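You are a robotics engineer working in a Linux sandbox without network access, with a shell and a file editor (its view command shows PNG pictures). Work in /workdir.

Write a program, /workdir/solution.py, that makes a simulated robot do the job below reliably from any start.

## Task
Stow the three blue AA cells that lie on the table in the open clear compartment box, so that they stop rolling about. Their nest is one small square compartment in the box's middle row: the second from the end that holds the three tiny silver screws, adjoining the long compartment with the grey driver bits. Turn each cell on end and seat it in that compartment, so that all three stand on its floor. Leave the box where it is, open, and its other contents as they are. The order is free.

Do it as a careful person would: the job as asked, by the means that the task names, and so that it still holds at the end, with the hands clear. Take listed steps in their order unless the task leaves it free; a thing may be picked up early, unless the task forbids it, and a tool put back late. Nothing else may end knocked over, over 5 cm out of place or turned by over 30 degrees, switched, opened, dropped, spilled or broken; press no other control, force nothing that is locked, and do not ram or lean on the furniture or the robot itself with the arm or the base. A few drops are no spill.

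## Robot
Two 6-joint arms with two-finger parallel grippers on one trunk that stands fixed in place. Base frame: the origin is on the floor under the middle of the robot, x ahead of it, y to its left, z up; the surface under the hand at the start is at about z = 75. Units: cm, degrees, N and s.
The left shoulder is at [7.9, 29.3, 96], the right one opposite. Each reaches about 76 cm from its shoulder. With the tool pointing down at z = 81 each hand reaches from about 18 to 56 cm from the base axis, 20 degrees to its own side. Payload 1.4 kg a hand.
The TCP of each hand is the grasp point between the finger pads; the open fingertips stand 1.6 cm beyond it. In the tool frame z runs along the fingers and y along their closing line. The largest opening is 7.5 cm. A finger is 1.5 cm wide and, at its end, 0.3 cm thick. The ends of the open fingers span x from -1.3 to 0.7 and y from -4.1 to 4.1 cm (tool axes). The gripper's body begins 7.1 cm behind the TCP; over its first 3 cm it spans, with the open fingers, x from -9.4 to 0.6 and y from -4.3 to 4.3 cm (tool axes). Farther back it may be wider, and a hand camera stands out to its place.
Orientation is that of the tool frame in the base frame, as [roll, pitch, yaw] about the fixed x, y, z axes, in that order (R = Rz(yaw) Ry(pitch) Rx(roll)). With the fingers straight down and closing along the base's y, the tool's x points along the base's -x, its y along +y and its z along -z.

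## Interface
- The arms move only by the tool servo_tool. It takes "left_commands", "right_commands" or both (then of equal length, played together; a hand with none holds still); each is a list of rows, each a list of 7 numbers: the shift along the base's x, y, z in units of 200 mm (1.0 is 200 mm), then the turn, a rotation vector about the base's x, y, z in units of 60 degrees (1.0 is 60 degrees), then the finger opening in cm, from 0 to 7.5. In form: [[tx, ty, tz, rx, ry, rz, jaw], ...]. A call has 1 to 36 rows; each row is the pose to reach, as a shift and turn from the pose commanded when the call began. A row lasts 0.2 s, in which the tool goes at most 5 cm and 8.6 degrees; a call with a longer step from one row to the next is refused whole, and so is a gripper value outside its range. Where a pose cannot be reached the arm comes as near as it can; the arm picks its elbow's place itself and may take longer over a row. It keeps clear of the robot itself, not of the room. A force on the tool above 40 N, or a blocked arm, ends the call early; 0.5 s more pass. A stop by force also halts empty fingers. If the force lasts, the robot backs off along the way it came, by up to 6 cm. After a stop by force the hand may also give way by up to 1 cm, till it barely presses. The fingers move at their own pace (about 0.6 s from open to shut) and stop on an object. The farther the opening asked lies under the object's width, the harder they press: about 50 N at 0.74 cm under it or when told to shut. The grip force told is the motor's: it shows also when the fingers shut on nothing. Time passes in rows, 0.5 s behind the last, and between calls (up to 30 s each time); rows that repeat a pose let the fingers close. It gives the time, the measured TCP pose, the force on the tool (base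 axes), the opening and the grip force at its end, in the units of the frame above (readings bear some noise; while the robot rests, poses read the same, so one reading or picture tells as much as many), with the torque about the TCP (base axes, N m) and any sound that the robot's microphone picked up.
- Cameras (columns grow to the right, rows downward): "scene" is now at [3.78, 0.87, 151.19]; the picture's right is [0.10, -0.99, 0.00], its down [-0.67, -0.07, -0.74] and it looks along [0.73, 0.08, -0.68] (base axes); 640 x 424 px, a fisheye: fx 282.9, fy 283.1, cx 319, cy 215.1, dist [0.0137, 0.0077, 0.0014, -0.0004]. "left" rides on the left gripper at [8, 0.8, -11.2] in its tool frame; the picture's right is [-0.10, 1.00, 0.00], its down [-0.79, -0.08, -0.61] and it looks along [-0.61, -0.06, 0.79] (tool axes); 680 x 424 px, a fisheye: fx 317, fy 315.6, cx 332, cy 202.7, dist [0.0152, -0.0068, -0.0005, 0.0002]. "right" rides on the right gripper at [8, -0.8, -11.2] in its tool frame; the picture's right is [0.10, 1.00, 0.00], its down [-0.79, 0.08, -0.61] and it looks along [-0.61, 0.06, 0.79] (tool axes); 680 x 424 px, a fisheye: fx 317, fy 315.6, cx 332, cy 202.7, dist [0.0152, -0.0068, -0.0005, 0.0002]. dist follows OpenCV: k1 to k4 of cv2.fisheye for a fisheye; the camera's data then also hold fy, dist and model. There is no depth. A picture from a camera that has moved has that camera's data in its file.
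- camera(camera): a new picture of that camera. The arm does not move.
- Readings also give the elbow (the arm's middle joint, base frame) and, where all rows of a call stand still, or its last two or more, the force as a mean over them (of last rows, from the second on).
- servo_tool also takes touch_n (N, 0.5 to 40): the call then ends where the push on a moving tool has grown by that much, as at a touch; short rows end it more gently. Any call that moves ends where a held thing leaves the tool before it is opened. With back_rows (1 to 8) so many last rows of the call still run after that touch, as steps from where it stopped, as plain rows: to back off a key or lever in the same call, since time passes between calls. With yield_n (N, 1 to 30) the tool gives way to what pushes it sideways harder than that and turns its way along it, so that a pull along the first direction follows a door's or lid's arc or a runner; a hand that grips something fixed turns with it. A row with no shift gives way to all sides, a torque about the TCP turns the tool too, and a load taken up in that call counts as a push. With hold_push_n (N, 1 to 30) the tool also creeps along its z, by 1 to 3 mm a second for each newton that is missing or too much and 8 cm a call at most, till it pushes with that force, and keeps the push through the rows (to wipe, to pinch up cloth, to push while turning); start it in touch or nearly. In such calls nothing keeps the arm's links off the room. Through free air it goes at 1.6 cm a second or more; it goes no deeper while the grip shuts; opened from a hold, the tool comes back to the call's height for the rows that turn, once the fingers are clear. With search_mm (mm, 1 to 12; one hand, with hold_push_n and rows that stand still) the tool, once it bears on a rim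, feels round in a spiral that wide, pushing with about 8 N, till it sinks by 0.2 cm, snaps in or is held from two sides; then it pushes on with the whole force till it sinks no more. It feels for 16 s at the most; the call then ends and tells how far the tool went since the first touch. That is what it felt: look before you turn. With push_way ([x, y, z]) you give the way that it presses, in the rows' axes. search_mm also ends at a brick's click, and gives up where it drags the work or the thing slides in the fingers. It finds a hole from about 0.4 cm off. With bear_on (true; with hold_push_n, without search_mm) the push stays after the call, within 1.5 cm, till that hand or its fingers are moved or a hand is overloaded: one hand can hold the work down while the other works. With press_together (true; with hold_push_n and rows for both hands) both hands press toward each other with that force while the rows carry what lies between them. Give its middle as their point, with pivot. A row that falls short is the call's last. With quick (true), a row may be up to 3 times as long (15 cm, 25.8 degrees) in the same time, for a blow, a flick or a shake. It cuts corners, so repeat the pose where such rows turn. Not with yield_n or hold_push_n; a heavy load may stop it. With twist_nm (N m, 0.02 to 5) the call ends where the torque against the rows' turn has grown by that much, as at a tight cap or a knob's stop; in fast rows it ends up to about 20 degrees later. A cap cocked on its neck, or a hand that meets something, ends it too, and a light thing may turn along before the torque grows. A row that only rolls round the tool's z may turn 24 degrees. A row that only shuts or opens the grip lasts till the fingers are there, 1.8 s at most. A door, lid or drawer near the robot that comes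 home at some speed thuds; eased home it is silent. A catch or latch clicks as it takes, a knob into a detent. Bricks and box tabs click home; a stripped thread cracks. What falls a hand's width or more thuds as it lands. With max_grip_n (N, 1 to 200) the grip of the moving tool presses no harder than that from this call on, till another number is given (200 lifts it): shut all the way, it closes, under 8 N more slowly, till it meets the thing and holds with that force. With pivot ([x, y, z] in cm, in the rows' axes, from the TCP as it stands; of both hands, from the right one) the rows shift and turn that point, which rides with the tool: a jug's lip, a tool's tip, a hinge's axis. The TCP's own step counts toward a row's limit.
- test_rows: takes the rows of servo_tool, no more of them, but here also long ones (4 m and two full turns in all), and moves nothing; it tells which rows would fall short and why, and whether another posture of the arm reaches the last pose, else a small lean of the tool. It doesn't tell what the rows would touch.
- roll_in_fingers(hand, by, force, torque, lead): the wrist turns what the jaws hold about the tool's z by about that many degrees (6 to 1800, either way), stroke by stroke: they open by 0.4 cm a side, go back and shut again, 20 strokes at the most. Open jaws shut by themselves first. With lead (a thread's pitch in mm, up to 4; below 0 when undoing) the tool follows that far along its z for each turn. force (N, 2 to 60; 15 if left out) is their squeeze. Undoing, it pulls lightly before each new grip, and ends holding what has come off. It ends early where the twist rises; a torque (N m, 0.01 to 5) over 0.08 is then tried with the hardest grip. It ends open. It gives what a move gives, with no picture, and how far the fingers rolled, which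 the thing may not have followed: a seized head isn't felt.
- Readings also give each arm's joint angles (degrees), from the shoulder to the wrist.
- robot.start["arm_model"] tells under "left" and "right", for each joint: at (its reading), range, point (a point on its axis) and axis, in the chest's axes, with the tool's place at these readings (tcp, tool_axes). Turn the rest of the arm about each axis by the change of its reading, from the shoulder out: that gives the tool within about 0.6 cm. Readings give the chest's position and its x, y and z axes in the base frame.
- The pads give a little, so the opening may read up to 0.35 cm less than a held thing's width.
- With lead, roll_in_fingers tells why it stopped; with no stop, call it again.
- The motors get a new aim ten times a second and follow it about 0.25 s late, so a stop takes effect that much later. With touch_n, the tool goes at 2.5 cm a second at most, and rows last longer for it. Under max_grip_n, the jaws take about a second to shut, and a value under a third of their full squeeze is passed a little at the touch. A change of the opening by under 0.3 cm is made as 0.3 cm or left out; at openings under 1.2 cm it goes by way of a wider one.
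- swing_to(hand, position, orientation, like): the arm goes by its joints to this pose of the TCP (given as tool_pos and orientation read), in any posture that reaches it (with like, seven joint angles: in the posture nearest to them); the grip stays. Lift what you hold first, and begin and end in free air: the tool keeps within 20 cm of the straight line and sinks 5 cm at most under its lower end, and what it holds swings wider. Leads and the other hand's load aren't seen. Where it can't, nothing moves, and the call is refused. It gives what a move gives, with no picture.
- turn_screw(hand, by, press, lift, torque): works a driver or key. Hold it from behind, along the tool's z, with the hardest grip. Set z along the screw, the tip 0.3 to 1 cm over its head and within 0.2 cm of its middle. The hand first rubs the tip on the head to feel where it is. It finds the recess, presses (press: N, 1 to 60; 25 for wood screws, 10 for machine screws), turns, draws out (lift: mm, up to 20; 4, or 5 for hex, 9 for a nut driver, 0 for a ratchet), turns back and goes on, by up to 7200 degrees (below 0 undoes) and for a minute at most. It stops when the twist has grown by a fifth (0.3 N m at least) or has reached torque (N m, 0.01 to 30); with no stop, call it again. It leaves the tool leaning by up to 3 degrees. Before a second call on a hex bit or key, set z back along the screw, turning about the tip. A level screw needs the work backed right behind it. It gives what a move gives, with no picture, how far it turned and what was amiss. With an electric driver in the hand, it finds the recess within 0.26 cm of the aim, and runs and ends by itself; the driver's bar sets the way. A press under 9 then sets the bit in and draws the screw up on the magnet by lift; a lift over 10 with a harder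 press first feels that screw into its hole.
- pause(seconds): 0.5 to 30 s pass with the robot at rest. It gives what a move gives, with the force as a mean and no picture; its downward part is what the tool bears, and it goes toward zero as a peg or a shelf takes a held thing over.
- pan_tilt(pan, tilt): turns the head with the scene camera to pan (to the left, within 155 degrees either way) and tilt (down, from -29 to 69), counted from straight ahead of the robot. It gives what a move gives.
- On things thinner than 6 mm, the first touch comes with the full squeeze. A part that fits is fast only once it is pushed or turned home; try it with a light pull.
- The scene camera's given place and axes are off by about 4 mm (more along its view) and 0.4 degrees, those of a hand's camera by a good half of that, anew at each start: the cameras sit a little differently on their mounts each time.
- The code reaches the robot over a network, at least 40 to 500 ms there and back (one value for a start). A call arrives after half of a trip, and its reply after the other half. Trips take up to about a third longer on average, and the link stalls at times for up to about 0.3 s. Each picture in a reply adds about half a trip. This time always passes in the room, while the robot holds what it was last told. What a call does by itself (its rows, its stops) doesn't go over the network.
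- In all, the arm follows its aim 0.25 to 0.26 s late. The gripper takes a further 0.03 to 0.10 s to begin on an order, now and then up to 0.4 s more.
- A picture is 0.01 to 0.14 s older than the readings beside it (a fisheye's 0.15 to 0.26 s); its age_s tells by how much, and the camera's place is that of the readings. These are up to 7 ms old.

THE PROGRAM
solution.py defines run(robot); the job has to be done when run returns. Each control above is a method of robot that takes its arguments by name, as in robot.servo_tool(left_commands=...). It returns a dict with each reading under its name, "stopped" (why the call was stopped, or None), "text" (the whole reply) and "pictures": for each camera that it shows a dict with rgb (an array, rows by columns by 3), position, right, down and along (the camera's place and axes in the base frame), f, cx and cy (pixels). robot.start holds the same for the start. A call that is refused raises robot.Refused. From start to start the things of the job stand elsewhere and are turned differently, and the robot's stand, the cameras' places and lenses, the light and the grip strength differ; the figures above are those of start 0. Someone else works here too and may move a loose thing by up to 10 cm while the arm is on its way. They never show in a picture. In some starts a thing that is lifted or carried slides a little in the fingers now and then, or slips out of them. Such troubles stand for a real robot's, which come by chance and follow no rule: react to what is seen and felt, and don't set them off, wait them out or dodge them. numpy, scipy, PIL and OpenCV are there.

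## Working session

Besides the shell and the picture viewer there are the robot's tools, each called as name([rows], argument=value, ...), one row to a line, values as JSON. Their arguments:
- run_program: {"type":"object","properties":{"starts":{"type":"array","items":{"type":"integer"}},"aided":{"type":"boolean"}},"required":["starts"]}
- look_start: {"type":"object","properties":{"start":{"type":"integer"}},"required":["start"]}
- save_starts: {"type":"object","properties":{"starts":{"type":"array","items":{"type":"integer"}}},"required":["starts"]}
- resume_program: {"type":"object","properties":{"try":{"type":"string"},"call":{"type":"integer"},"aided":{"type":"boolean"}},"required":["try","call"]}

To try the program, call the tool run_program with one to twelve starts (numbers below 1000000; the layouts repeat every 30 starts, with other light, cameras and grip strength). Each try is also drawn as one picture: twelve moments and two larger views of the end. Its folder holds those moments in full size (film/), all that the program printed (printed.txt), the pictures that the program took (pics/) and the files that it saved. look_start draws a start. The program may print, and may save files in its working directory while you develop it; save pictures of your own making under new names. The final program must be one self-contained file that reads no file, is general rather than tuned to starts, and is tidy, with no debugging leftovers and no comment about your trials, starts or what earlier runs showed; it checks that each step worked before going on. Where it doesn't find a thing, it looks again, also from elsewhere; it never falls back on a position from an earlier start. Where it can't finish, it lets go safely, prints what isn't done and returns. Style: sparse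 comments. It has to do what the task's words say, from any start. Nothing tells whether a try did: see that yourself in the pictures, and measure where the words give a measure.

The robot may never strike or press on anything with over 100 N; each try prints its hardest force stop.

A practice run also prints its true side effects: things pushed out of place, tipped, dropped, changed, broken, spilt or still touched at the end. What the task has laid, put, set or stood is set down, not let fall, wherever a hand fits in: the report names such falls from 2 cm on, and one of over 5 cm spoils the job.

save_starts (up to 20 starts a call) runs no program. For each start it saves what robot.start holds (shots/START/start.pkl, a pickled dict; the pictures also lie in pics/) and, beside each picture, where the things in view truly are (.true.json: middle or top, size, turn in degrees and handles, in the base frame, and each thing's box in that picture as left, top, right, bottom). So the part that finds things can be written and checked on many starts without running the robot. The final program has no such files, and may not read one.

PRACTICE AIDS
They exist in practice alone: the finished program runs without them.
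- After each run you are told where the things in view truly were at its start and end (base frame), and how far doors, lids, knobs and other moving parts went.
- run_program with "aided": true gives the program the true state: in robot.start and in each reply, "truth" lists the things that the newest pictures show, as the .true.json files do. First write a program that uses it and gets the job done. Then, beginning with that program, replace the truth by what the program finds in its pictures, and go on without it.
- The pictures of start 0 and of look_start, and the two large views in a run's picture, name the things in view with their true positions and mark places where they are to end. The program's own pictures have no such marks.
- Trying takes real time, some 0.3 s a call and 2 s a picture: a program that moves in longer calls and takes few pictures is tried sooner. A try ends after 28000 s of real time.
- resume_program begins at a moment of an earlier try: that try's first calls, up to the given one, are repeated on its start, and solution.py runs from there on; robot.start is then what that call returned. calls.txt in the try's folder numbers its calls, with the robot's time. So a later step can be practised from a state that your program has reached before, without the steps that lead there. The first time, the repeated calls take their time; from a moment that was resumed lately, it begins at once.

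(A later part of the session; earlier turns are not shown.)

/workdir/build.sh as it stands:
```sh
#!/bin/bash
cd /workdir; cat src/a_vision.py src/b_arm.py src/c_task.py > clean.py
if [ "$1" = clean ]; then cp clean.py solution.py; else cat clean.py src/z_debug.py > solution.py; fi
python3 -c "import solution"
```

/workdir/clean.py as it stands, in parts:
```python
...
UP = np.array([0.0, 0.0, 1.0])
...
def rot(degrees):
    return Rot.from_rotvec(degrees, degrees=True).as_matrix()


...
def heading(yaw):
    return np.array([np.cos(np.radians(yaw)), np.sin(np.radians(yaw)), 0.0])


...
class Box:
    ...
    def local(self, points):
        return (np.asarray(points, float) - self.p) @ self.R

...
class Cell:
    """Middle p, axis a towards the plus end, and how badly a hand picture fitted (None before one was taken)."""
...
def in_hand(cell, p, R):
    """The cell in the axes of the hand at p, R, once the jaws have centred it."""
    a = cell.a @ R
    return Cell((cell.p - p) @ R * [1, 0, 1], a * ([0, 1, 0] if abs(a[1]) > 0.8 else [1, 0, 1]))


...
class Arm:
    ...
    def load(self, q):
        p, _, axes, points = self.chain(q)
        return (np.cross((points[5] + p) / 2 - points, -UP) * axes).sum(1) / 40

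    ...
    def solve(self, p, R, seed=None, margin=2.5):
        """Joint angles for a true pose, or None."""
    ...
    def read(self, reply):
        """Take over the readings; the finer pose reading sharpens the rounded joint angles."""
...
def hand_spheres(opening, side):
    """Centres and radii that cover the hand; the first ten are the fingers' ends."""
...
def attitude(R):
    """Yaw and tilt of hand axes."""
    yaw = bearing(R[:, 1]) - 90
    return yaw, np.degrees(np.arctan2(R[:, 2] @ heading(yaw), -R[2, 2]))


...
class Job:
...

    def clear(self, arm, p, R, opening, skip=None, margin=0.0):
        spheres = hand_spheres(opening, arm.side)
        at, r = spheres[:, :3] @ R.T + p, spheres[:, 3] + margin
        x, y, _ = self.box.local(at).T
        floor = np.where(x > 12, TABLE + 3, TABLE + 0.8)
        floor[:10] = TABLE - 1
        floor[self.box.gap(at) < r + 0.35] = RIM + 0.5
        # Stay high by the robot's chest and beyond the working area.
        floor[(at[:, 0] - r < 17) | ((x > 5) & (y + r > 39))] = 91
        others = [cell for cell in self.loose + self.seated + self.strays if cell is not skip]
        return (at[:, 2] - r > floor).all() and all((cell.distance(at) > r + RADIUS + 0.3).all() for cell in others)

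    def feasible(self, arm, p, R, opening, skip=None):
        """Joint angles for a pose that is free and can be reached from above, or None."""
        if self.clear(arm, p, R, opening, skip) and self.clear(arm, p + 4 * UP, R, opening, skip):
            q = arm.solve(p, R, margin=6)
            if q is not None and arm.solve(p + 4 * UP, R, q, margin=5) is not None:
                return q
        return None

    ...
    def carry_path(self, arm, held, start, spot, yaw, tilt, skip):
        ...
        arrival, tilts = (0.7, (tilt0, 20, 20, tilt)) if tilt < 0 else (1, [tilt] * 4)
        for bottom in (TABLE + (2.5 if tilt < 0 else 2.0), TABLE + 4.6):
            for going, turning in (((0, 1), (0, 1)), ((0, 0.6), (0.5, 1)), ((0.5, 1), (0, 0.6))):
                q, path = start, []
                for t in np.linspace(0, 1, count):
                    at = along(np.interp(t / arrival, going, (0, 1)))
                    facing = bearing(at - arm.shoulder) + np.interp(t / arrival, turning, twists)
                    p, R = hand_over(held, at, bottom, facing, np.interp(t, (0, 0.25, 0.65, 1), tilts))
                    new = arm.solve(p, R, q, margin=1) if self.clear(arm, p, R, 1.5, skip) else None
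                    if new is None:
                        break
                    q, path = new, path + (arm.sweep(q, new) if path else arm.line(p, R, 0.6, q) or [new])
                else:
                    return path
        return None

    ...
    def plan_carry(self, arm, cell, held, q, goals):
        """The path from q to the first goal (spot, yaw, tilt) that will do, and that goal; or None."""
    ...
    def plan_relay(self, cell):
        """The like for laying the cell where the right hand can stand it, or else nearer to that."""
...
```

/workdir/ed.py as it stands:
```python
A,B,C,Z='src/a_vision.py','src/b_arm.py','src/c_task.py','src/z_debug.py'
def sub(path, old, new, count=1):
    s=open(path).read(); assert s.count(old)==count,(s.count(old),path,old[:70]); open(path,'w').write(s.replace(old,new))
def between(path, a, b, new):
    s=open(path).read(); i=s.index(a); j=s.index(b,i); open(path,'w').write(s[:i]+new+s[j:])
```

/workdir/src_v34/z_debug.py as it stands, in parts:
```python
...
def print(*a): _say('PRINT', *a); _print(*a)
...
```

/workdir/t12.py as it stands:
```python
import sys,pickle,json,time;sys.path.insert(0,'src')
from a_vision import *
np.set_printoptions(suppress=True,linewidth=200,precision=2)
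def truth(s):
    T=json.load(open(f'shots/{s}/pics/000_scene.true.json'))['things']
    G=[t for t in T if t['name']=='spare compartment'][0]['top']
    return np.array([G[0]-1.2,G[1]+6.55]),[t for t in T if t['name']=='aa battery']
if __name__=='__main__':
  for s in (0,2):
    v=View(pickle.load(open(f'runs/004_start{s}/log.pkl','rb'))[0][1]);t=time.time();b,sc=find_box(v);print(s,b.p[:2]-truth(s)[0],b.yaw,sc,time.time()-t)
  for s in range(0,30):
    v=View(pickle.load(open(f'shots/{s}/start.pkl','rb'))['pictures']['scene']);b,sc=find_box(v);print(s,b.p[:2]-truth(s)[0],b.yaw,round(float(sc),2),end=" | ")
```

run_program(starts=[2011,2014,2017,2020,2023,2026,2029,2032,2035,2038])

```text
start 2011: the program ran to its end; ended at 578 s after 344 calls; force stops 0; side effects: none; picture: runs/040_start2011/film.png
truly, at the start (base frame, cm): aa battery middle [49.3, 12.8, 75.7], turned 149.0 degrees; spare compartment top [47.9, -16.6, 75.2], turned 90.0 degrees; aa battery middle [49.3, -45.3, 75.7], turned 86.0 degrees; aa battery middle [31.5, 4.0, 75.7], turned -93.0 degrees; bit holder middle [40.9, -15.1, 75.6], turned 88.0 degrees; flat driver bit middle [42.1, -17.4, 75.5], turned -90.0 degrees; cross driver bit middle [42.1, -16.4, 75.5], turned -92.0 degrees; steel bolt middle [40.8, -9.3, 75.4], turned 96.0 degrees; steel bolt middle [40.5, -8.9, 75.4], turned -83.0 degrees; steel bolt middle [40.7, -7.8, 75.4], turned 94.0 degrees; brass bolt middle [41.1, -7.2, 75.4], turned -88.0 degrees; steel bolt middle [40.8, -6.3, 75.4], turned 89.0 degrees; nylon wing screw middle [40.5, -4.9, 75.5], turned 90.0 degrees; nylon wing screw middle [40.7, -4.0, 75.5], turned -90.0 degrees; nylon wing screw middle [40.5, -3.1, 75.5], turned 90.0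 degrees; compartment box middle [46.8, -10.0, 76.9], turned 90.0 degrees
truly, at the end (base frame, cm): aa battery middle [47.9, -15.5, 77.7], turned 164.0 degrees; spare compartment top [48.0, -16.6, 75.2], turned 90.0 degrees; aa battery middle [47.1, -17.6, 77.7], turned 164.0 degrees; aa battery middle [48.9, -17.5, 77.7], turned 164.0 degrees; short screw middle [40.6, -21.8, 75.4], turned 141.0 degrees; short screw middle [42.7, -21.5, 75.4], turned -6.0 degrees; short screw middle [41.8, -20.6, 75.4], turned -82.0 degrees; flat driver bit middle [42.1, -17.4, 75.5], turned -90.0 degrees; rudder middle [63.4, 50.7, 90.6], turned to 0.0 degrees (shut 0.0, open 25.0); cross driver bit middle [42.1, -16.4, 75.5], turned -92.0 degrees; bit holder middle [41.0, -15.1, 75.6], turned 88.0 degrees; elevator middle [64.1, 50.9, 84.2], turned to -0.0 degrees (shut 0.0, open 25.0); black screw middle [40.0, -12.2, 75.5], turned 44.0 degrees; servo lead hank middle [54.6, -20.2, 76.7], turned 90.0 degrees; black screw middle [42.5, -10.7, 75.5], turned 83.0 degrees; steel bolt middle [40.8, -9.3, 75.4], turned 96.0 degrees
truly, parts that move: rudder turns from 0 (shut) to 25 (open) degrees: 0 at the start, 0 to 0 on the way, 0 at the end; elevator turns from 0 (shut) to 25 (open) degrees: -0 at the start, -0 to -0 on the way, -0 at the end; tail wheel turns from 0 (shut) to 360 (open) degrees: -0 at the start, -0 to -0 on the way, -0 at the end; servo tester power button slides from 0 (shut) to 2 (open) mm: -0 at the start, -0 to -0 on the way, -0 at the end; servo tester knob turns from -120 (shut) to 120 (open) degrees: -120 at the start, -120 to -120 on the way, -120 at the end; kitchen scale tare button slides from 0 (shut) to 2 (open) mm: -0 at the start, -0 to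 -0 on the way, -0 at the end

start 2014: the program ran to its end; ended at 590 s after 289 calls; force stops 0; side effects: none; picture: runs/040_start2014/film.png
truly, at the start (base frame, cm): aa battery middle [57.6, 19.3, 75.7], turned -20.0 degrees; spare compartment top [47.9, -16.6, 75.2], turned 90.0 degrees; aa battery middle [32.3, -38.2, 75.7], turned 137.0 degrees; aa battery middle [38.4, 8.0, 75.7], turned -62.0 degrees; bit holder middle [40.9, -15.1, 75.6], turned 88.0 degrees; rudder middle [63.4, 50.7, 90.6], turned to 0.0 degrees (shut 0.0, open 25.0); steel bolt middle [40.8, -9.3, 75.4], turned 96.0 degrees; steel bolt middle [40.5, -8.9, 75.4], turned -83.0 degrees; cross driver bit middle [42.1, -16.4, 75.5], turned -92.0 degrees; flat driver bit middle [42.1, -17.4, 75.5], turned -90.0 degrees; steel bolt middle [40.7, -7.8, 75.4], turned 94.0 degrees; black screw middle [42.4, -10.7, 75.5], turned 83.0 degrees; steel bolt middle [40.8, -6.3, 75.4], turned 89.0 degrees; nylon wing screw middle [40.5, -4.9, 75.5], turned 90.0 degrees; nylon wing screw middle [40.7, -4.0, 75.5], turned -90.0 degrees; nylon wing screw middle [40.5, -3.1, 75.5], turned 90.0 degrees
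truly, at the end (base frame, cm): aa battery middle [48.1, -15.8, 77.7], turned 164.0 degrees; spare compartment top [48.0, -16.6, 75.2], turned 90.0 degrees; aa battery middle [46.8, -17.5, 77.7], turned 164.0 degrees; aa battery middle [48.8, -17.7, 77.7], turned 164.0 degrees; flat driver bit middle [42.1, -17.4, 75.5], turned -90.0 degrees; rudder middle [63.4, 50.7, 90.6], turned to 0.0 degrees (shut 0.0, open 25.0); cross driver bit middle [42.1, -16.4, 75.5], turned -92.0 degrees; bit holder middle [41.0, -15.1, 75.6], turned 88.0 degrees; elevator middle [64.1, 50.9, 84.2], turned to -0.0 degrees (shut 0.0, open 25.0); servo lead hank middle [54.6, -20.1, 76.7], turned 90.0 degrees; steel bolt middle [40.8, -9.3, 75.4], turned 96.0 degrees; steel bolt middle [40.7, -7.8, 75.4], turned 94.0 degrees; compartment box middle [46.8, -10.0, 76.9], turned 90.0 degrees; tail wheel middle [65.8, 50.6, 76.3], turned to -0.0 degrees (shut 0.0, open 360.0); pliers middle [65.8, -51.7, 75.8], turned -118.0 degrees; servo lead hank middle [54.6, -13.9, 76.4], turned 90.0 degrees
truly, parts that move: rudder turns from 0 (shut) to 25 (open) degrees: 0 at the start, 0 to 0 on the way, 0 at the end; elevator turns from 0 (shut) to 25 (open) degrees: -0 at the start, -0 to -0 on the way, -0 at the end; tail wheel turns from 0 (shut) to 360 (open) degrees: -0 at the start, -0 to -0 on the way, -0 at the end; right box catch turns from 0 (shut) to 80 (open) degrees: 80 at the start, 80 to 80 on the way, 80 at the end; compartment box lid turns from 0 (shut) to 181 (open) degrees: 181 at the start, 181 to 181 on the way, 181 at the end; left box catch turns from 0 (shut) to 80 (open) degrees: 80 at the start, 80 to 80 on the way, 80 at the end

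start 2017: the program ran to its end; ended at 562 s after 300 calls; force stops 0; side effects: none; picture: runs/040_start2017/film.png
truly, at the start (base frame, cm): aa battery middle [54.0, 26.1, 75.7], turned 49.0 degrees; spare compartment top [48.0, -6.6, 75.2], turned 90.0 degrees; aa battery middle [53.0, -32.2, 75.7], turned -158.0 degrees; aa battery middle [34.6, 32.7, 75.7], turned -140.0 degrees; bit holder middle [40.9, -5.1, 75.6], turned 88.0 degrees; cross driver bit middle [42.1, -6.4, 75.5], turned -92.0 degrees; flat driver bit middle [42.1, -7.4, 75.5], turned -90.0 degrees; steel bolt middle [40.5, 1.1, 75.4], turned -83.0 degrees; steel bolt middle [40.7, 2.2, 75.4], turned 94.0 degrees; nylon wing screw middle [40.7, 6.0, 75.5], turned -90.0 degrees; nylon wing screw middle [40.7, 7.8, 75.5], turned -90.0 degrees; compartment box middle [46.8, 0.0, 76.9], turned 90.0 degrees; servo lead hank middle [54.6, -10.2, 76.7], turned 90.0 degrees; servo lead hank middle [54.6, -3.9, 76.4], turned 90.0 degrees; servo lead hank middle [54.6, 4.0, 76.4], turned 90.0 degrees; rudder middle [63.4, 60.7, 90.6], turned to 0.0 degrees (shut 0.0, open 25.0)
truly, at the end (base frame, cm): aa battery middle [48.9, -7.5, 77.7], turned 164.0 degrees; spare compartment top [48.0, -6.6, 75.2], turned 90.0 degrees; aa battery middle [46.7, -7.3, 77.7], turned 164.0 degrees; aa battery middle [48.1, -5.4, 77.7], turned 179.0 degrees; hex nut middle [39.6, 11.6, 75.4], turned 130.0 degrees; hex nut middle [41.2, 12.0, 75.4], turned 176.0 degrees; hex nut middle [39.6, 9.9, 75.4], turned 107.0 degrees; rudder middle [63.4, 60.7, 90.6], turned to 0.0 degrees (shut 0.0, open 25.0); hex nut middle [41.2, 10.3, 75.4], turned 153.0 degrees; nylon wing screw middle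 [40.7, 7.8, 75.5], turned -90.0 degrees; elevator middle [64.1, 60.9, 84.2], turned to -0.0 degrees (shut 0.0, open 25.0); nylon wing screw middle [40.5, 6.9, 75.5], turned 90.0 degrees; pliers middle [65.8, -41.7, 75.8], turned -118.0 degrees; flat driver bit middle [42.1, -7.4, 75.5], turned -90.0 degrees; nylon wing screw middle [40.7, 6.0, 75.5], turned -90.0 degrees; nylon wing screw middle [40.5, 5.1, 75.5], turned 90.0 degrees
truly, parts that move: rudder turns from 0 (shut) to 25 (open) degrees: 0 at the start, 0 to 0 on the way, 0 at the end; elevator turns from 0 (shut) to 25 (open) degrees: -0 at the start, -0 to -0 on the way, -0 at the end; compartment box lid turns from 0 (shut) to 181 (open) degrees: 181 at the start, 181 to 181 on the way, 181 at the end; servo tester power button slides from 0 (shut) to 2 (open) mm: -0 at the start, -0 to -0 on the way, -0 at the end; kitchen scale tare button slides from 0 (shut) to 2 (open) mm: -0 at the start, -0 to -0 on the way, -0 at the end; servo tester knob turns from -120 (shut) to 120 (open) degrees: -120 at the start, -120 to -120 on the way, -120 at the end

start 2020: the program ran to its end; ended at 507 s after 277 calls; force stops 0; side effects: none; picture: runs/040_start2020/film.png
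truly, at the start (base frame, cm): aa battery middle [37.2, 29.5, 75.7], turned -52.0 degrees; spare compartment top [43.0, -6.6, 75.2], turned 90.0 degrees; aa battery middle [28.3, -20.8, 75.7], turned 81.0 degrees; aa battery middle [44.3, 27.1, 75.7], turned 152.0 degrees; bit holder middle [35.9, -5.1, 75.6], turned 88.0 degrees; steel bolt middle [35.8, 0.7, 75.4], turned 96.0 degrees; cross driver bit middle [37.1, -6.4, 75.5], turned -92.0 degrees; flat driver bit middle [37.1, -7.4, 75.5], turned -90.0 degrees; steel bolt middle [35.5, 1.1, 75.4], turned -83.0 degrees; steel bolt middle [35.7, 2.2, 75.4], turned 94.0 degrees; brass bolt middle [36.1, 2.8, 75.4], turned -88.0 degrees; steel bolt middle [35.8, 3.7, 75.4], turned 89.0 degrees; nylon wing screw middle [35.5, 5.1, 75.5], turned 90.0 degrees; nylon wing screw middle [35.7, 6.0, 75.5], turned -90.0 degrees; nylon wing screw middle [35.5, 6.9, 75.5], turned 90.0 degrees; compartment box middle [41.8, 0.0, 76.9], turned 90.0 degrees
truly, at the end (base frame, cm): aa battery middle [43.0, -5.8, 77.7], turned 160.0 degrees; spare compartment top [43.0, -6.6, 75.2], turned 90.0 degrees; aa battery middle [42.1, -7.5, 77.7], turned 164.0 degrees; aa battery middle [43.9, -7.7, 77.7], turned 164.0 degrees; rudder middle [58.4, 60.7, 90.6], turned to 0.0 degrees (shut 0.0, open 25.0); pliers middle [60.8, -41.7, 75.8], turned -118.0 degrees; elevator middle [59.1, 60.9, 84.2], turned to -0.0 degrees (shut 0.0, open 25.0); nylon wing screw middle [35.7, 7.8, 75.5], turned -90.0 degrees; nylon wing screw middle [35.5, 6.9, 75.5], turned 90.0 degrees; flat driver bit middle [37.1, -7.4, 75.5], turned -90.0 degrees; nylon wing screw middle [35.7, 6.0, 75.5], turned -90.0 degrees; foam repair panel middle [60.0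, -63.5, 75.8], turned -76.0 degrees; cross driver bit middle [37.1, -6.4, 75.5], turned -92.0 degrees; nylon wing screw middle [35.5, 5.1, 75.5], turned 90.0 degrees; tail wheel middle [60.8, 60.6, 76.3], turned to -0.0 degrees (shut 0.0, open 360.0); bit holder middle [36.0, -5.1, 75.6], turned 88.0 degrees
truly, parts that move: rudder turns from 0 (shut) to 25 (open) degrees: 0 at the start, 0 to 0 on the way, 0 at the end; elevator turns from 0 (shut) to 25 (open) degrees: -0 at the start, -0 to -0 on the way, -0 at the end; tail wheel turns from 0 (shut) to 360 (open) degrees: -0 at the start, -0 to -0 on the way, -0 at the end

start 2023: the program ran to its end; ended at 539 s after 284 calls; force stops 0; side effects: none; picture: runs/040_start2023/film.png
truly, at the start (base frame, cm): aa battery middle [45.2, 31.7, 75.7], turned -7.0 degrees; spare compartment top [48.0, -6.6, 75.2], turned 90.0 degrees; aa battery middle [53.9, -29.0, 75.7], turned 128.0 degrees; aa battery middle [34.0, 19.8, 75.7], turned -135.0 degrees; bit holder middle [40.9, -5.1, 75.6], turned 88.0 degrees; flat driver bit middle [42.1, -7.4, 75.5], turned -90.0 degrees; cross driver bit middle [42.1, -6.4, 75.5], turned -92.0 degrees; black screw middle [42.5, -0.7, 75.5], turned 83.0 degrees; steel bolt middle [40.5, 1.1, 75.4], turned -83.0 degrees; steel bolt middle [40.7, 2.2, 75.4], turned 94.0 degrees; brass bolt middle [41.1, 2.9, 75.4], turned -88.0 degrees; steel bolt middle [40.8, 3.7, 75.4], turned 89.0 degrees; nylon wing screw middle [40.5, 5.1, 75.5], turned 90.0 degrees; compartment box middle [46.8, 0.0, 76.9], turned 90.0 degrees; nylon wing screw middle [40.7, 6.0, 75.5], turned -90.0 degrees; nylon wing screw middle [40.5, 6.9, 75.5], turned 90.0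 degrees
truly, at the end (base frame, cm): aa battery middle [47.9, -5.9, 77.7], turned 164.0 degrees; spare compartment top [48.0, -6.6, 75.2], turned 90.0 degrees; aa battery middle [47.0, -7.6, 77.7], turned 164.0 degrees; aa battery middle [49.0, -7.7, 77.7], turned 164.0 degrees; short screw middle [40.6, -11.8, 75.4], turned 141.0 degrees; hex nut middle [39.6, 11.6, 75.4], turned 130.0 degrees; hex nut middle [41.2, 12.0, 75.4], turned 176.0 degrees; short screw middle [42.7, -11.4, 75.4], turned -6.0 degrees; rudder middle [63.4, 60.7, 90.6], turned to 0.0 degrees (shut 0.0, open 25.0); short screw middle [41.8, -10.6, 75.4], turned -82.0 degrees; hex nut middle [39.6, 9.9, 75.4], turned 107.0 degrees; hex nut middle [41.2, 10.3, 75.4], turned 153.0 degrees; elevator middle [64.1, 60.9, 84.2], turned to -0.0 degrees (shut 0.0, open 25.0); nylon wing screw middle [40.7, 7.8, 75.5], turned -90.0 degrees; flat driver bit middle [42.1, -7.4, 75.5], turned -90.0 degrees; nylon wing screw middle [40.5, 6.9, 75.5], turned 90.0 degrees
truly, parts that move: rudder turns from 0 (shut) to 25 (open) degrees: 0 at the start, 0 to 0 on the way, 0 at the end; elevator turns from 0 (shut) to 25 (open) degrees: -0 at the start, -0 to -0 on the way, -0 at the end; compartment box lid turns from 0 (shut) to 181 (open) degrees: 181 at the start, 181 to 181 on the way, 181 at the end; servo tester power button slides from 0 (shut) to 2 (open) mm: -0 at the start, -0 to -0 on the way, -0 at the end; kitchen scale tare button slides from 0 (shut) to 2 (open) mm: -0 at the start, -0 to -0 on the way, -0 at the end; left box catch turns from 0 (shut) to 80 (open) degrees: 80 at the start, 80 to 80 on the way, 80 at the end; servo tester knob turns from -120 (shut) to 120 (open) degrees: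 -120 at the start, -120 to -120 on the way, -120 at the end

start 2026: the program ran to its end; ended at 484 s after 263 calls; force stops 0; side effects: none; picture: runs/040_start2026/film.png
truly, at the start (base frame, cm): aa battery middle [43.2, 8.3, 75.7], turned -112.0 degrees; spare compartment top [47.9, -16.6, 75.2], turned 90.0 degrees; aa battery middle [52.6, -42.8, 75.7], turned 43.0 degrees; aa battery middle [42.8, 15.6, 75.7], turned -134.0 degrees; bit holder middle [40.9, -15.1, 75.6], turned 88.0 degrees; flat driver bit middle [42.1, -17.4, 75.5], turned -90.0 degrees; cross driver bit middle [42.1, -16.4, 75.5], turned -92.0 degrees; steel bolt middle [40.8, -9.3, 75.4], turned 96.0 degrees; steel bolt middle [40.5, -8.9, 75.4], turned -83.0 degrees; steel bolt middle [40.7, -7.8, 75.4], turned 94.0 degrees; brass bolt middle [41.1, -7.2, 75.4], turned -88.0 degrees; steel bolt middle [40.8, -6.3, 75.4], turned 89.0 degrees; compartment box middle [46.8, -10.0, 76.9], turned 90.0 degrees; nylon wing screw middle [40.5, -4.9, 75.5], turned 90.0 degrees; nylon wing screw middle [40.7, -4.0, 75.5], turned -90.0 degrees; nylon wing screw middle [40.5, -3.1, 75.5], turned 90.0 degrees
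truly, at the end (base frame, cm): aa battery middle [48.8, -17.6, 77.7], turned 164.0 degrees; spare compartment top [48.0, -16.6, 75.2], turned 90.0 degrees; aa battery middle [47.0, -17.4, 77.7], turned 164.0 degrees; aa battery middle [48.0, -15.7, 77.7], turned 118.0 degrees; flat driver bit middle [42.1, -17.4, 75.5], turned -90.0 degrees; cross driver bit middle [42.1, -16.4, 75.5], turned -92.0 degrees; bit holder middle [41.0, -15.1, 75.6], turned 88.0 degrees; rudder middle [63.4, 50.7, 90.6], turned to 0.0 degrees (shut 0.0, open 25.0); elevator middle [64.1, 50.9, 84.2], turned to -0.0 degrees (shut 0.0, open 25.0); servo lead hank middle [54.6, -20.2, 76.7], turned 90.0 degrees; black screw middle [42.5, -10.7, 75.5], turned 83.0 degrees; steel bolt middle [40.8, -9.3, 75.4], turned 97.0 degrees; steel bolt middle [40.5, -8.9, 75.4], turned -83.0 degrees; steel bolt middle [40.7, -7.8, 75.4], turned 94.0 degrees; compartment box middle [46.8, -10.0, 76.9], turned 90.0 degrees; brass bolt middle [41.1, -7.2, 75.4], turned -88.0 degrees
truly, parts that move: rudder turns from 0 (shut) to 25 (open) degrees: 0 at the start, 0 to 0 on the way, 0 at the end; elevator turns from 0 (shut) to 25 (open) degrees: -0 at the start, -0 to -0 on the way, -0 at the end; servo tester power button slides from 0 (shut) to 2 (open) mm: -0 at the start, -0 to -0 on the way, -0 at the end; kitchen scale tare button slides from 0 (shut) to 2 (open) mm: -0 at the start, -0 to -0 on the way, -0 at the end; servo tester knob turns from -120 (shut) to 120 (open) degrees: -120 at the start, -120 to -120 on the way, -120 at the end

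start 2029: the program ran to its end; ended at 542 s after 296 calls; force stops 0; side effects: none; picture: runs/040_start2029/film.png
truly, at the start (base frame, cm): aa battery middle [50.1, 29.9, 75.7], turned -71.0 degrees; spare compartment top [48.0, -6.6, 75.2], turned 90.0 degrees; aa battery middle [36.3, -22.8, 75.7], turned 7.0 degrees; aa battery middle [42.6, 32.0, 75.7], turned -2.0 degrees; bit holder middle [40.9, -5.1, 75.6], turned 88.0 degrees; flat driver bit middle [42.1, -7.4, 75.5], turned -90.0 degrees; cross driver bit middle [42.1, -6.4, 75.5], turned -92.0 degrees; steel bolt middle [40.8, 0.7, 75.4], turned 96.0 degrees; steel bolt middle [40.5, 1.1, 75.4], turned -83.0 degrees; steel bolt middle [40.7, 2.2, 75.4], turned 94.0 degrees; brass bolt middle [41.1, 2.8, 75.4], turned -88.0 degrees; steel bolt middle [40.8, 3.7, 75.4], turned 89.0 degrees; nylon wing screw middle [40.5, 5.1, 75.5], turned 90.0 degrees; compartment box middle [46.8, 0.0, 76.9], turned 90.0 degrees; nylon wing screw middle [40.7, 6.0, 75.5], turned -90.0 degrees; nylon wing screw middle [40.5, 6.9, 75.5], turned 90.0 degrees
truly, at the end (base frame, cm): aa battery middle [49.2, -7.5, 77.7], turned 164.0 degrees; spare compartment top [48.0, -6.6, 75.2], turned 90.0 degrees; aa battery middle [47.0, -7.5, 77.7], turned 164.0 degrees; aa battery middle [48.2, -5.9, 77.7], turned 115.0 degrees; hex nut middle [39.6, 11.6, 75.4], turned 130.0 degrees; hex nut middle [39.6, 9.9, 75.4], turned 107.0 degrees; rudder middle [63.4, 60.7, 90.6], turned to 0.0 degrees (shut 0.0, open 25.0); nylon wing screw middle [40.7, 7.8, 75.5], turned -90.0 degrees; nylon wing screw middle [40.5, 6.9, 75.5], turned 90.0 degrees; elevator middle [64.1, 60.9, 84.2], turned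 to -0.0 degrees (shut 0.0, open 25.0); nylon wing screw middle [40.7, 6.0, 75.5], turned -90.0 degrees; flat driver bit middle [42.1, -7.4, 75.5], turned -90.0 degrees; nylon wing screw middle [40.5, 5.1, 75.5], turned 90.0 degrees; pliers middle [65.8, -41.7, 75.8], turned -118.0 degrees; cross driver bit middle [42.1, -6.4, 75.5], turned -92.0 degrees
truly, parts that move: rudder turns from 0 (shut) to 25 (open) degrees: 0 at the start, 0 to 0 on the way, 0 at the end; elevator turns from 0 (shut) to 25 (open) degrees: -0 at the start, -0 to -0 on the way, -0 at the end

start 2032: the program ran to its end; ended at 518 s after 277 calls; force stops 0; side effects: none; picture: runs/040_start2032/film.png
truly, at the start (base frame, cm): aa battery middle [48.0, 22.1, 75.7], turned -95.0 degrees; spare compartment top [43.0, -11.6, 75.2], turned 90.0 degrees; aa battery middle [47.4, -22.0, 75.7], turned 136.0 degrees; aa battery middle [28.9, 29.6, 75.7], turned -115.0 degrees; bit holder middle [35.9, -10.1, 75.6], turned 88.0 degrees; cross driver bit middle [37.1, -11.4, 75.5], turned -92.0 degrees; flat driver bit middle [37.1, -12.4, 75.5], turned -90.0 degrees; black screw middle [37.5, -5.7, 75.5], turned 83.0 degrees; steel bolt middle [35.5, -3.9, 75.4], turned -83.0 degrees; steel bolt middle [35.7, -2.8, 75.4], turned 94.0 degrees; brass bolt middle [36.1, -2.1, 75.4], turned -88.0 degrees; steel bolt middle [35.8, -1.3, 75.4], turned 89.0 degrees; compartment box middle [41.8, -5.0, 76.9], turned 90.0 degrees; nylon wing screw middle [35.5, 0.1, 75.5], turned 90.0 degrees; nylon wing screw middle [35.7, 1.0, 75.5], turned -90.0 degrees; nylon wing screw middle [35.5, 1.9, 75.5], turned 90.0 degrees
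truly, at the end (base frame, cm): aa battery middle [44.0, -12.5, 77.7], turned 164.0 degrees; spare compartment top [43.0, -11.6, 75.2], turned 90.0 degrees; aa battery middle [42.0, -12.4, 77.7], turned 164.0 degrees; aa battery middle [43.0, -10.6, 77.7], turned 164.0 degrees; rudder middle [58.4, 55.7, 90.6], turned to 0.0 degrees (shut 0.0, open 25.0); elevator middle [59.1, 55.9, 84.2], turned to -0.0 degrees (shut 0.0, open 25.0); flat driver bit middle [37.1, -12.3, 75.5], turned -90.0 degrees; pliers middle [60.8, -46.7, 75.8], turned -118.0 degrees; cross driver bit middle [37.1, -11.4, 75.5], turned -92.0 degrees; bit holder middle [36.0, -10.1, 75.7], turned 88.0 degrees; hex nut middle [34.6, 6.6, 75.4], turned 130.0 degrees; hex nut middle [36.2, 7.0, 75.4], turned 176.0 degrees; servo lead hank middle [49.6, -15.1, 76.7], turned 90.0 degrees; tail wheel middle [60.8, 55.6, 76.3], turned to -0.0 degrees (shut 0.0, open 360.0); nylon wing screw middle [35.7, 2.8, 75.5], turned -90.0 degrees
truly, parts that move: rudder turns from 0 (shut) to 25 (open) degrees: 0 at the start, 0 to 0 on the way, 0 at the end; elevator turns from 0 (shut) to 25 (open) degrees: -0 at the start, -0 to -0 on the way, -0 at the end; tail wheel turns from 0 (shut) to 360 (open) degrees: -0 at the start, -0 to -0 on the way, -0 at the end; compartment box lid turns from 0 (shut) to 181 (open) degrees: 181 at the start, 181 to 181 on the way, 181 at the end; left box catch turns from 0 (shut) to 80 (open) degrees: 80 at the start, 80 to 80 on the way, 80 at the end

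start 2035: the program ran to its end; ended at 595 s after 327 calls; force stops 0; side effects: none; picture: runs/040_start2035/film.png
truly, at the start (base frame, cm): aa battery middle [56.9, 20.6, 75.7], turned 118.0 degrees; spare compartment top [47.9, -11.6, 75.2], turned 90.0 degrees; aa battery middle [38.3, -29.0, 75.7], turned -83.0 degrees; aa battery middle [37.5, 13.2, 75.7], turned 159.0 degrees; flat driver bit middle [42.1, -12.4, 75.5], turned -90.0 degrees; cross driver bit middle [42.1, -11.4, 75.5], turned -92.0 degrees; bit holder middle [40.9, -10.1, 75.6], turned 88.0 degrees; black screw middle [40.0, -7.2, 75.5], turned 44.0 degrees; black screw middle [42.4, -5.7, 75.5], turned 83.0 degrees; steel bolt middle [40.8, -4.3, 75.4], turned 96.0 degrees; steel bolt middle [40.5, -3.9, 75.4], turned -83.0 degrees; compartment box middle [46.8, -5.0, 76.9], turned 90.0 degrees; servo lead hank middle [54.6, -15.2, 76.7], turned 90.0 degrees; steel bolt middle [40.7, -2.8, 75.4], turned 94.0 degrees; brass bolt middle [41.1, -2.2, 75.4], turned -88.0 degrees; steel bolt middle [40.8, -1.3, 75.4], turned 89.0 degrees
truly, at the end (base frame, cm): aa battery middle [47.9, -11.2, 77.7], turned -174.0 degrees; spare compartment top [48.0, -11.6, 75.2], turned 90.0 degrees; aa battery middle [46.9, -12.5, 77.7], turned 164.0 degrees; aa battery middle [48.9, -12.6, 77.7], turned 164.0 degrees; rudder middle [63.4, 55.7, 90.6], turned to 0.0 degrees (shut 0.0, open 25.0); flat driver bit middle [42.1, -12.4, 75.5], turned -90.0 degrees; elevator middle [64.1, 55.9, 84.2], turned to -0.0 degrees (shut 0.0, open 25.0); cross driver bit middle [42.1, -11.4, 75.5], turned -92.0 degrees; bit holder middle [41.0, -10.1, 75.6], turned 88.0 degrees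; black screw middle [40.0, -7.2, 75.5], turned 44.0 degrees; servo lead hank middle [54.6, -15.2, 76.7], turned 90.0 degrees; pliers middle [65.8, -46.7, 75.8], turned -118.0 degrees; hex nut middle [39.6, 6.6, 75.4], turned 130.0 degrees; hex nut middle [41.2, 7.0, 75.4], turned 176.0 degrees; black screw middle [42.5, -5.7, 75.5], turned 83.0 degrees; tail wheel middle [65.8, 55.6, 76.3], turned to -0.0 degrees (shut 0.0, open 360.0)
truly, parts that move: rudder turns from 0 (shut) to 25 (open) degrees: 0 at the start, 0 to 0 on the way, 0 at the end; elevator turns from 0 (shut) to 25 (open) degrees: -0 at the start, -0 to -0 on the way, -0 at the end; compartment box lid turns from 0 (shut) to 181 (open) degrees: 181 at the start, 181 to 181 on the way, 181 at the end; tail wheel turns from 0 (shut) to 360 (open) degrees: -0 at the start, -0 to -0 on the way, -0 at the end
Setback: there is no way to carry the cell

start 2038: the program ran to its end; ended at 517 s after 321 calls; force stops 0; side effects: none; picture: runs/040_start2038/film.png
truly, at the start (base frame, cm): aa battery middle [55.6, 16.2, 75.7], turned 163.0 degrees; spare compartment top [52.9, -11.6, 75.2], turned 90.0 degrees; aa battery middle [45.4, -23.6, 75.7], turned -38.0 degrees; aa battery middle [49.1, 16.8, 75.7], turned -82.0 degrees; bit holder middle [45.9, -10.1, 75.6], turned 88.0 degrees; flat driver bit middle [47.1, -12.4, 75.5], turned -90.0 degrees; cross driver bit middle [47.1, -11.4, 75.5], turned -92.0 degrees; steel bolt middle [45.8, -4.3, 75.4], turned 96.0 degrees; steel bolt middle [45.5, -3.9, 75.4], turned -83.0 degrees; steel bolt middle [45.7, -2.8, 75.4], turned 94.0 degrees; brass bolt middle [46.1, -2.2, 75.4], turned -88.0 degrees; steel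 bolt middle [45.8, -1.3, 75.4], turned 89.0 degrees; compartment box middle [51.8, -5.0, 76.9], turned 90.0 degrees; nylon wing screw middle [45.5, 0.1, 75.5], turned 90.0 degrees; nylon wing screw middle [45.7, 1.0, 75.5], turned -90.0 degrees; nylon wing screw middle [45.5, 1.9, 75.5], turned 90.0 degrees
truly, at the end (base frame, cm): aa battery middle [53.0, -10.5, 77.7], turned 164.0 degrees; spare compartment top [53.0, -11.6, 75.2], turned 90.0 degrees; aa battery middle [52.1, -12.6, 77.7], turned 164.0 degrees; aa battery middle [54.1, -12.6, 77.7], turned 164.0 degrees; short screw middle [45.6, -16.8, 75.4], turned 141.0 degrees; short screw middle [47.7, -16.5, 75.4], turned -6.0 degrees; short screw middle [46.8, -15.6, 75.4], turned -82.0 degrees; flat driver bit middle [47.1, -12.4, 75.5], turned -90.0 degrees; cross driver bit middle [47.1, -11.4, 75.5], turned -92.0 degrees; rudder middle [68.4, 55.7, 90.6], turned to 0.0 degrees (shut 0.0, open 25.0); bit holder middle [46.0, -10.1, 75.6], turned 88.0 degrees; black screw middle [45.0, -7.2, 75.5], turned 44.0 degrees; elevator middle [69.1, 55.9, 84.2], turned to -0.0 degrees (shut 0.0, open 25.0); hex nut middle [44.6, 6.6, 75.4], turned 130.0 degrees
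truly, parts that move: rudder turns from 0 (shut) to 25 (open) degrees: 0 at the start, 0 to 0 on the way, 0 at the end; compartment box lid turns from 0 (shut) to 181 (open) degrees: 181 at the start, 181 to 181 on the way, 181 at the end; left box catch turns from 0 (shut) to 80 (open) degrees: 80 at the start, 80 to 80 on the way, 80 at the end; servo tester power button slides from 0 (shut) to 2 (open) mm: -0 at the start, -0 to -0 on the way, -0 at the end; elevator turns from 0 (shut) to 25 (open) degrees: -0 at the start, -0 to -0 on the way, -0 at the end
```

```bash
cd /workdir && cat > t49.py <<'E'
import pickle,time,sys
exec(open('clean.py').read())
np.set_printoptions(suppress=True,precision=1,linewidth=200)
class Rb: pass
rb=Rb();rb.start=pickle.load(open('shots/25/start.pkl','rb'));job=Job(rb);job.box=Box(46.8,-5,0)
cell=Cell([56.9,20.6,75.71],-heading(118));job.loose=[cell]
arm,grasp,opening,goals=job.plan_relay(cell);print(arm.name,grasp.keywords,opening,len(goals),attitude(grasp(cell)[1]),arm.solve(*grasp(cell)))
for dx,dy,dyaw in [(0,0,0),(.5,0,0),(1,0,0),(-.5,0,0),(-1,0,0),(0,.5,0),(0,1,0),(0,-.5,0),(0,-1,0),(0,0,4),(0,0,-4),(0,0,8),(0,0,-8)]:
    c=Cell(cell.p+[dx,dy,0],rot(UP*dyaw)@cell.a);job.loose=[c];p,R=grasp(c);q=arm.solve(p,R);held=in_hand(c,p,R)
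    at=job.box.local(hand_spheres(1.5,arm.side)[:,:3]@R.T+p+2*UP);r=hand_spheres(1.5,arm.side)[:,3]
    print(dx,dy,dyaw,'feasible',job.feasible(arm,p,R,opening,c) is not None,'carry',bool(job.plan_carry(arm,c,held,q,goals)),'clear',job.clear(arm,p+2*UP,R,1.5,c),'max y+r %.1f max finger x %.1f'%((at[:,1]+r).max(),at[10:20,0].max()))
E
python3 t49.py; for f in runs/038_start1045/pics/2{44,46,69,71}_left.json; do cut -c1-150 $f; echo; done
```

```text
left {'twist': 180, 'tilt': 20, 'station': 0} 3.6 59 (np.float64(-62.000000000000014), np.float64(20.000000000000007)) [  8.7  60.2  60.8  46.   74.  -51.6]
0 0 0 feasible True carry True clear True max y+r 39.5 max finger x 13.0
0.5 0 0 feasible False carry False clear False max y+r 39.5 max finger x 13.5
1 0 0 feasible False carry False clear False max y+r 39.5 max finger x 14.0
-0.5 0 0 feasible True carry True clear True max y+r 39.5 max finger x 12.5
-1 0 0 feasible True carry True clear True max y+r 39.5 max finger x 12.0
0 0.5 0 feasible True carry True clear True max y+r 40.0 max finger x 13.0
0 1 0 feasible True carry True clear True max y+r 40.5 max finger x 13.0
0 -0.5 0 feasible True carry True clear True max y+r 39.0 max finger x 13.0
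0 -1 0 feasible True carry True clear True max y+r 38.5 max finger x 13.0
0 0 4 feasible True carry True clear True max y+r 39.1 max finger x 13.1
0 0 -4 feasible False carry False clear False max y+r 39.8 max finger x 12.9
0 0 8 feasible True carry True clear True max y+r 38.7 max finger x 13.2
0 0 -8 feasible False carry False clear False max y+r 40.1 max finger x 12.7
{"position": [46.18, 23.0, 94.39], "right": [0.3258, 0.9445, 0.04], "down": [0.513, -0.2122, 0.8317], "along": [0.7942, -0.2505, -0.5537], "f": 317.0,

{"position": [52.53, 31.53, 87.79], "right": [0.9356, 0.3528, 0.0137], "down": [0.1862, -0.5257, 0.8301], "along": [0.3, -0.7741, -0.5574], "f": 317.0

{"position": [46.92, 22.89, 94.68], "right": [0.332, 0.9424, 0.0413], "down": [0.5073, -0.2153, 0.8345], "along": [0.7953, -0.2562, -0.5494], "f": 317

{"position": [52.63, 32.62, 86.27], "right": [0.9344, 0.3528, 0.0496], "down": [0.097, -0.3859, 0.9174], "along": [0.3428, -0.8524, -0.3949], "f": 317
```

```bash
cd /workdir && python3 - <<'E'
from ed import *
sub(C,"def clear(self, arm, p, R, opening, skip=None, margin=0.0):","def clear(self, arm, p, R, opening, skip=None, margin=0.0, spare=0.0):")
sub(C,"        x, y, _ = self.box.local(at).T\n        floor = np.where","        x, y, _ = self.box.local(at).T + spare\n        floor = np.where")
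sub(C,"(at[:, 0] - r < 17)","(at[:, 0] - r < 17 + spare)")
sub(C,"        if self.clear(arm, p, R, opening, skip) and self.clear(arm, p + 4 * UP, R, opening, skip):","        if all(self.clear(arm, p + z * UP, R, opening, skip, spare=0.9) for z in (0, 4)):")
E
cp clean.py /tmp/clean_v34.py; python3 t16.py > /tmp/p34.txt; ./build.sh clean; awk 'length>120' clean.py; python3 t16.py > /tmp/p35.txt; grep -c -E "FAIL|BAD" /tmp/p35.txt; diff <(cut -d' ' -f1,3- /tmp/p34.txt) <(cut -d' ' -f1,3- /tmp/p35.txt); python3 t49.py | cut -c1-110; OMP_NUM_THREADS=1 OPENBLAS_NUM_THREADS=1 python3 t48.py
```

```text
0
5c5
< 4 r t0 >[ -4 -23]240 r t43 >[  0 -20]-90 seat 0/20 | r t10 >[ -4 -23]45 r t43 >[  0 -20]-90 seat 0/20 | l t20 >[-13   4]-30 r t43 >[  0 -20]-90 seat 90/20 |
---
> 4 r t0 >[ -4 -23]240 r t43 >[  0 -20]-90 seat 0/20 | r t10 >[ -4 -23]45 r t43 >[  0 -20]-90 seat 0/20 | l t20 >[-13   4]-45 r t43 >[  0 -20]-90 seat 90/20 |
15c15
< 14 r t0 >[ -4 -23]240 r t43 >[  0 -20]-90 seat 0/20 | r t43 >[  0 -20]-90 seat 0/20 | l t0 >[-13  16]45 r t43 >[  0 -20]-90 seat 90/20 |
---
> 14 r t0 >[ -4 -23]240 r t43 >[  0 -20]-90 seat 0/20 | l t0 >[-13  16]45 r t43 >[  0 -20]-90 seat 0/20 | l t0 >[-13  16]45 r t43 >[  0 -20]-90 seat 90/20 |
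18c18
< 17 r t0 >[ -4 -23]60 r t43 >[  0 -20]-90 seat 0/20 | l t0 >[-13   8]240 r t43 >[ -6 -27]90 seat 0/20 | l t30 >[-13  16]240 r t43 >[ -6 -27]90 seat 90/20 |
---
> 17 r t0 >[ -4 -23]60 r t43 >[  0 -20]-90 seat 0/20 | l t0 >[-13   8]240 r t43 >[ -6 -27]90 seat 0/20 | l t42 >[-13  16]240 r t43 >[ -6 -27]90 seat 90/20 |
23c23
< 22 r t0 >[ -4 -23]255 r t43 >[  0 -20]-90 seat 0/20 | l t0 >[-13  16]60 r t43 >[ -6 -27]90 seat 0/20 | l t0 >[-13   8]240 r t43 >[ -6 -27]90 seat 90/20 |
---
> 22 r t0 >[ -4 -23]255 r t43 >[  0 -20]-90 seat 0/20 | l t0 >[-13   8]240 r t43 >[ -6 -27]90 seat 0/20 | l t0 >[-13   8]240 r t43 >[ -6 -27]90 seat 90/20 |
26c26
< 25 r t0 >[ -4 -23]45 r t43 >[  0 -20]-90 seat 0/20 | l t0 >[-13   4]225 r t43 >[  0 -20]-90 seat 0/20 | l t30 >[-13  16]225 r t43 >[  0 -20]-90 seat 90/20 |
---
> 25 r t0 >[ -4 -23]45 r t43 >[  0 -20]-90 seat 0/20 | l t0 >[-13   4]225 r t43 >[  0 -20]-90 seat 0/20 | l t0 >[-13  12]75 r t43 >[  0 -20]-90 seat 90/20 |
left {'twist': -14, 'tilt': 0, 'station': 0} 3.6 52 (np.float64(-256.0), np.float64(7.016709298534876e-15)) [ 
0 0 0 feasible True carry True clear True max y+r 35.6 max finger x 11.8
0.5 0 0 feasible True carry True clear True max y+r 35.6 max finger x 12.3
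1 0 0 feasible False carry True clear True max y+r 35.6 max finger x 12.8
-0.5 0 0 feasible True carry True clear True max y+r 35.6 max finger x 11.3
-1 0 0 feasible True carry True clear True max y+r 35.6 max finger x 10.8
0 0.5 0 feasible True carry True clear True max y+r 36.1 max finger x 11.8
0 1 0 feasible True carry True clear True max y+r 36.6 max finger x 11.8
0 -0.5 0 feasible True carry True clear True max y+r 35.1 max finger x 11.8
0 -1 0 feasible True carry True clear True max y+r 34.6 max finger x 11.8
0 0 4 feasible False carry True clear True max y+r 35.7 max finger x 11.8
0 0 -4 feasible True carry True clear True max y+r 35.4 max finger x 11.9
0 0 8 feasible False carry False clear True max y+r 35.7 max finger x 11.8
0 0 -8 feasible True carry True clear True max y+r 35.3 max finger x 11.9
683 carries
20 [  3.6 -24.9] right [-131.    0.] 47 False
21 [-13.5   4. ] right [27. 43.] 30 False
```

```bash
cd /workdir && cp src_v34/c_task.py src/c_task.py && python3 - <<'E'
from ed import *
sub(C,"def clear(self, arm, p, R, opening, skip=None, margin=0.0):\n","def clear(self, arm, p, R, opening, skip=None, margin=0.0, grace=0.0):\n        \"\"\"Whether a hand pose is free; grace widens the working area.\"\"\"\n")
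sub(C,"        x, y, _ = self.box.local(at).T\n        floor = np.where","        x, y, _ = self.box.local(at).T - grace\n        floor = np.where")
sub(C,"(at[:, 0] - r < 17)","(at[:, 0] - r < 17 - grace)")
sub(C,"if self.clear(arm, p, R, 1.5, skip) else None","if self.clear(arm, p, R, 1.5, skip, grace=1 - t) else None")
E
./build.sh clean; awk 'length>120' clean.py; diff solution_v34_clean.py solution.py; python3 t16.py > /tmp/p35.txt; grep -c -E "FAIL|BAD" /tmp/p35.txt; diff <(cut -d' ' -f1,3- /tmp/p34.txt) <(cut -d' ' -f1,3- /tmp/p35.txt); python3 t49.py | cut -c1-60; OMP_NUM_THREADS=1 OPENBLAS_NUM_THREADS=1 python3 t48.py
```

```text
897c897,898
<     def clear(self, arm, p, R, opening, skip=None, margin=0.0):
---
>     def clear(self, arm, p, R, opening, skip=None, margin=0.0, grace=0.0):
>         """Whether a hand pose is free; grace widens the working area."""
900c901
<         x, y, _ = self.box.local(at).T
---
>         x, y, _ = self.box.local(at).T - grace
905c906
<         floor[(at[:, 0] - r < 17) | ((x > 5) & (y + r > 39))] = 91
---
>         floor[(at[:, 0] - r < 17 - grace) | ((x > 5) & (y + r > 39))] = 91
974c975
<                     new = arm.solve(p, R, q, margin=1) if self.clear(arm, p, R, 1.5, skip) else None
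---
>                     new = arm.solve(p, R, q, margin=1) if self.clear(arm, p, R, 1.5, skip, grace=1 - t) else None
0
left {'twist': 180, 'tilt': 20, 'station': 0} 3.6 59 (np.flo
0 0 0 feasible True carry True clear True max y+r 39.5 max f
0.5 0 0 feasible False carry True clear False max y+r 39.5 m
1 0 0 feasible False carry True clear False max y+r 39.5 max
-0.5 0 0 feasible True carry True clear True max y+r 39.5 ma
-1 0 0 feasible True carry True clear True max y+r 39.5 max 
0 0.5 0 feasible True carry True clear True max y+r 40.0 max
0 1 0 feasible True carry True clear True max y+r 40.5 max f
0 -0.5 0 feasible True carry True clear True max y+r 39.0 ma
0 -1 0 feasible True carry True clear True max y+r 38.5 max 
0 0 4 feasible True carry True clear True max y+r 39.1 max f
0 0 -4 feasible False carry True clear False max y+r 39.8 ma
0 0 8 feasible True carry True clear True max y+r 38.7 max f
0 0 -8 feasible False carry False clear False max y+r 40.1 m
677 carries
20 [  3.6 -24.9] right [-131.    0.] 54 False
```

```bash
cd /workdir && ./build.sh clean && wc -l solution.py && diff solution.py solution_v34_clean.py; python -c "import ast;ast.parse(open('solution.py').read())" && md5sum solution.py
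```

```text
1421 solution.py
897,898c897
<     def clear(self, arm, p, R, opening, skip=None, margin=0.0, grace=0.0):
<         """Whether a hand pose is free; grace widens the working area."""
---
>     def clear(self, arm, p, R, opening, skip=None, margin=0.0):
901c900
<         x, y, _ = self.box.local(at).T - grace
---
>         x, y, _ = self.box.local(at).T
906c905
<         floor[(at[:, 0] - r < 17 - grace) | ((x > 5) & (y + r > 39))] = 91
---
>         floor[(at[:, 0] - r < 17) | ((x > 5) & (y + r > 39))] = 91
975c974
<                     new = arm.solve(p, R, q, margin=1) if self.clear(arm, p, R, 1.5, skip, grace=1 - t) else None
---
>                     new = arm.solve(p, R, q, margin=1) if self.clear(arm, p, R, 1.5, skip) else None
af4d9b8aefe67719b8aa447e0ccb4682  solution.py
```

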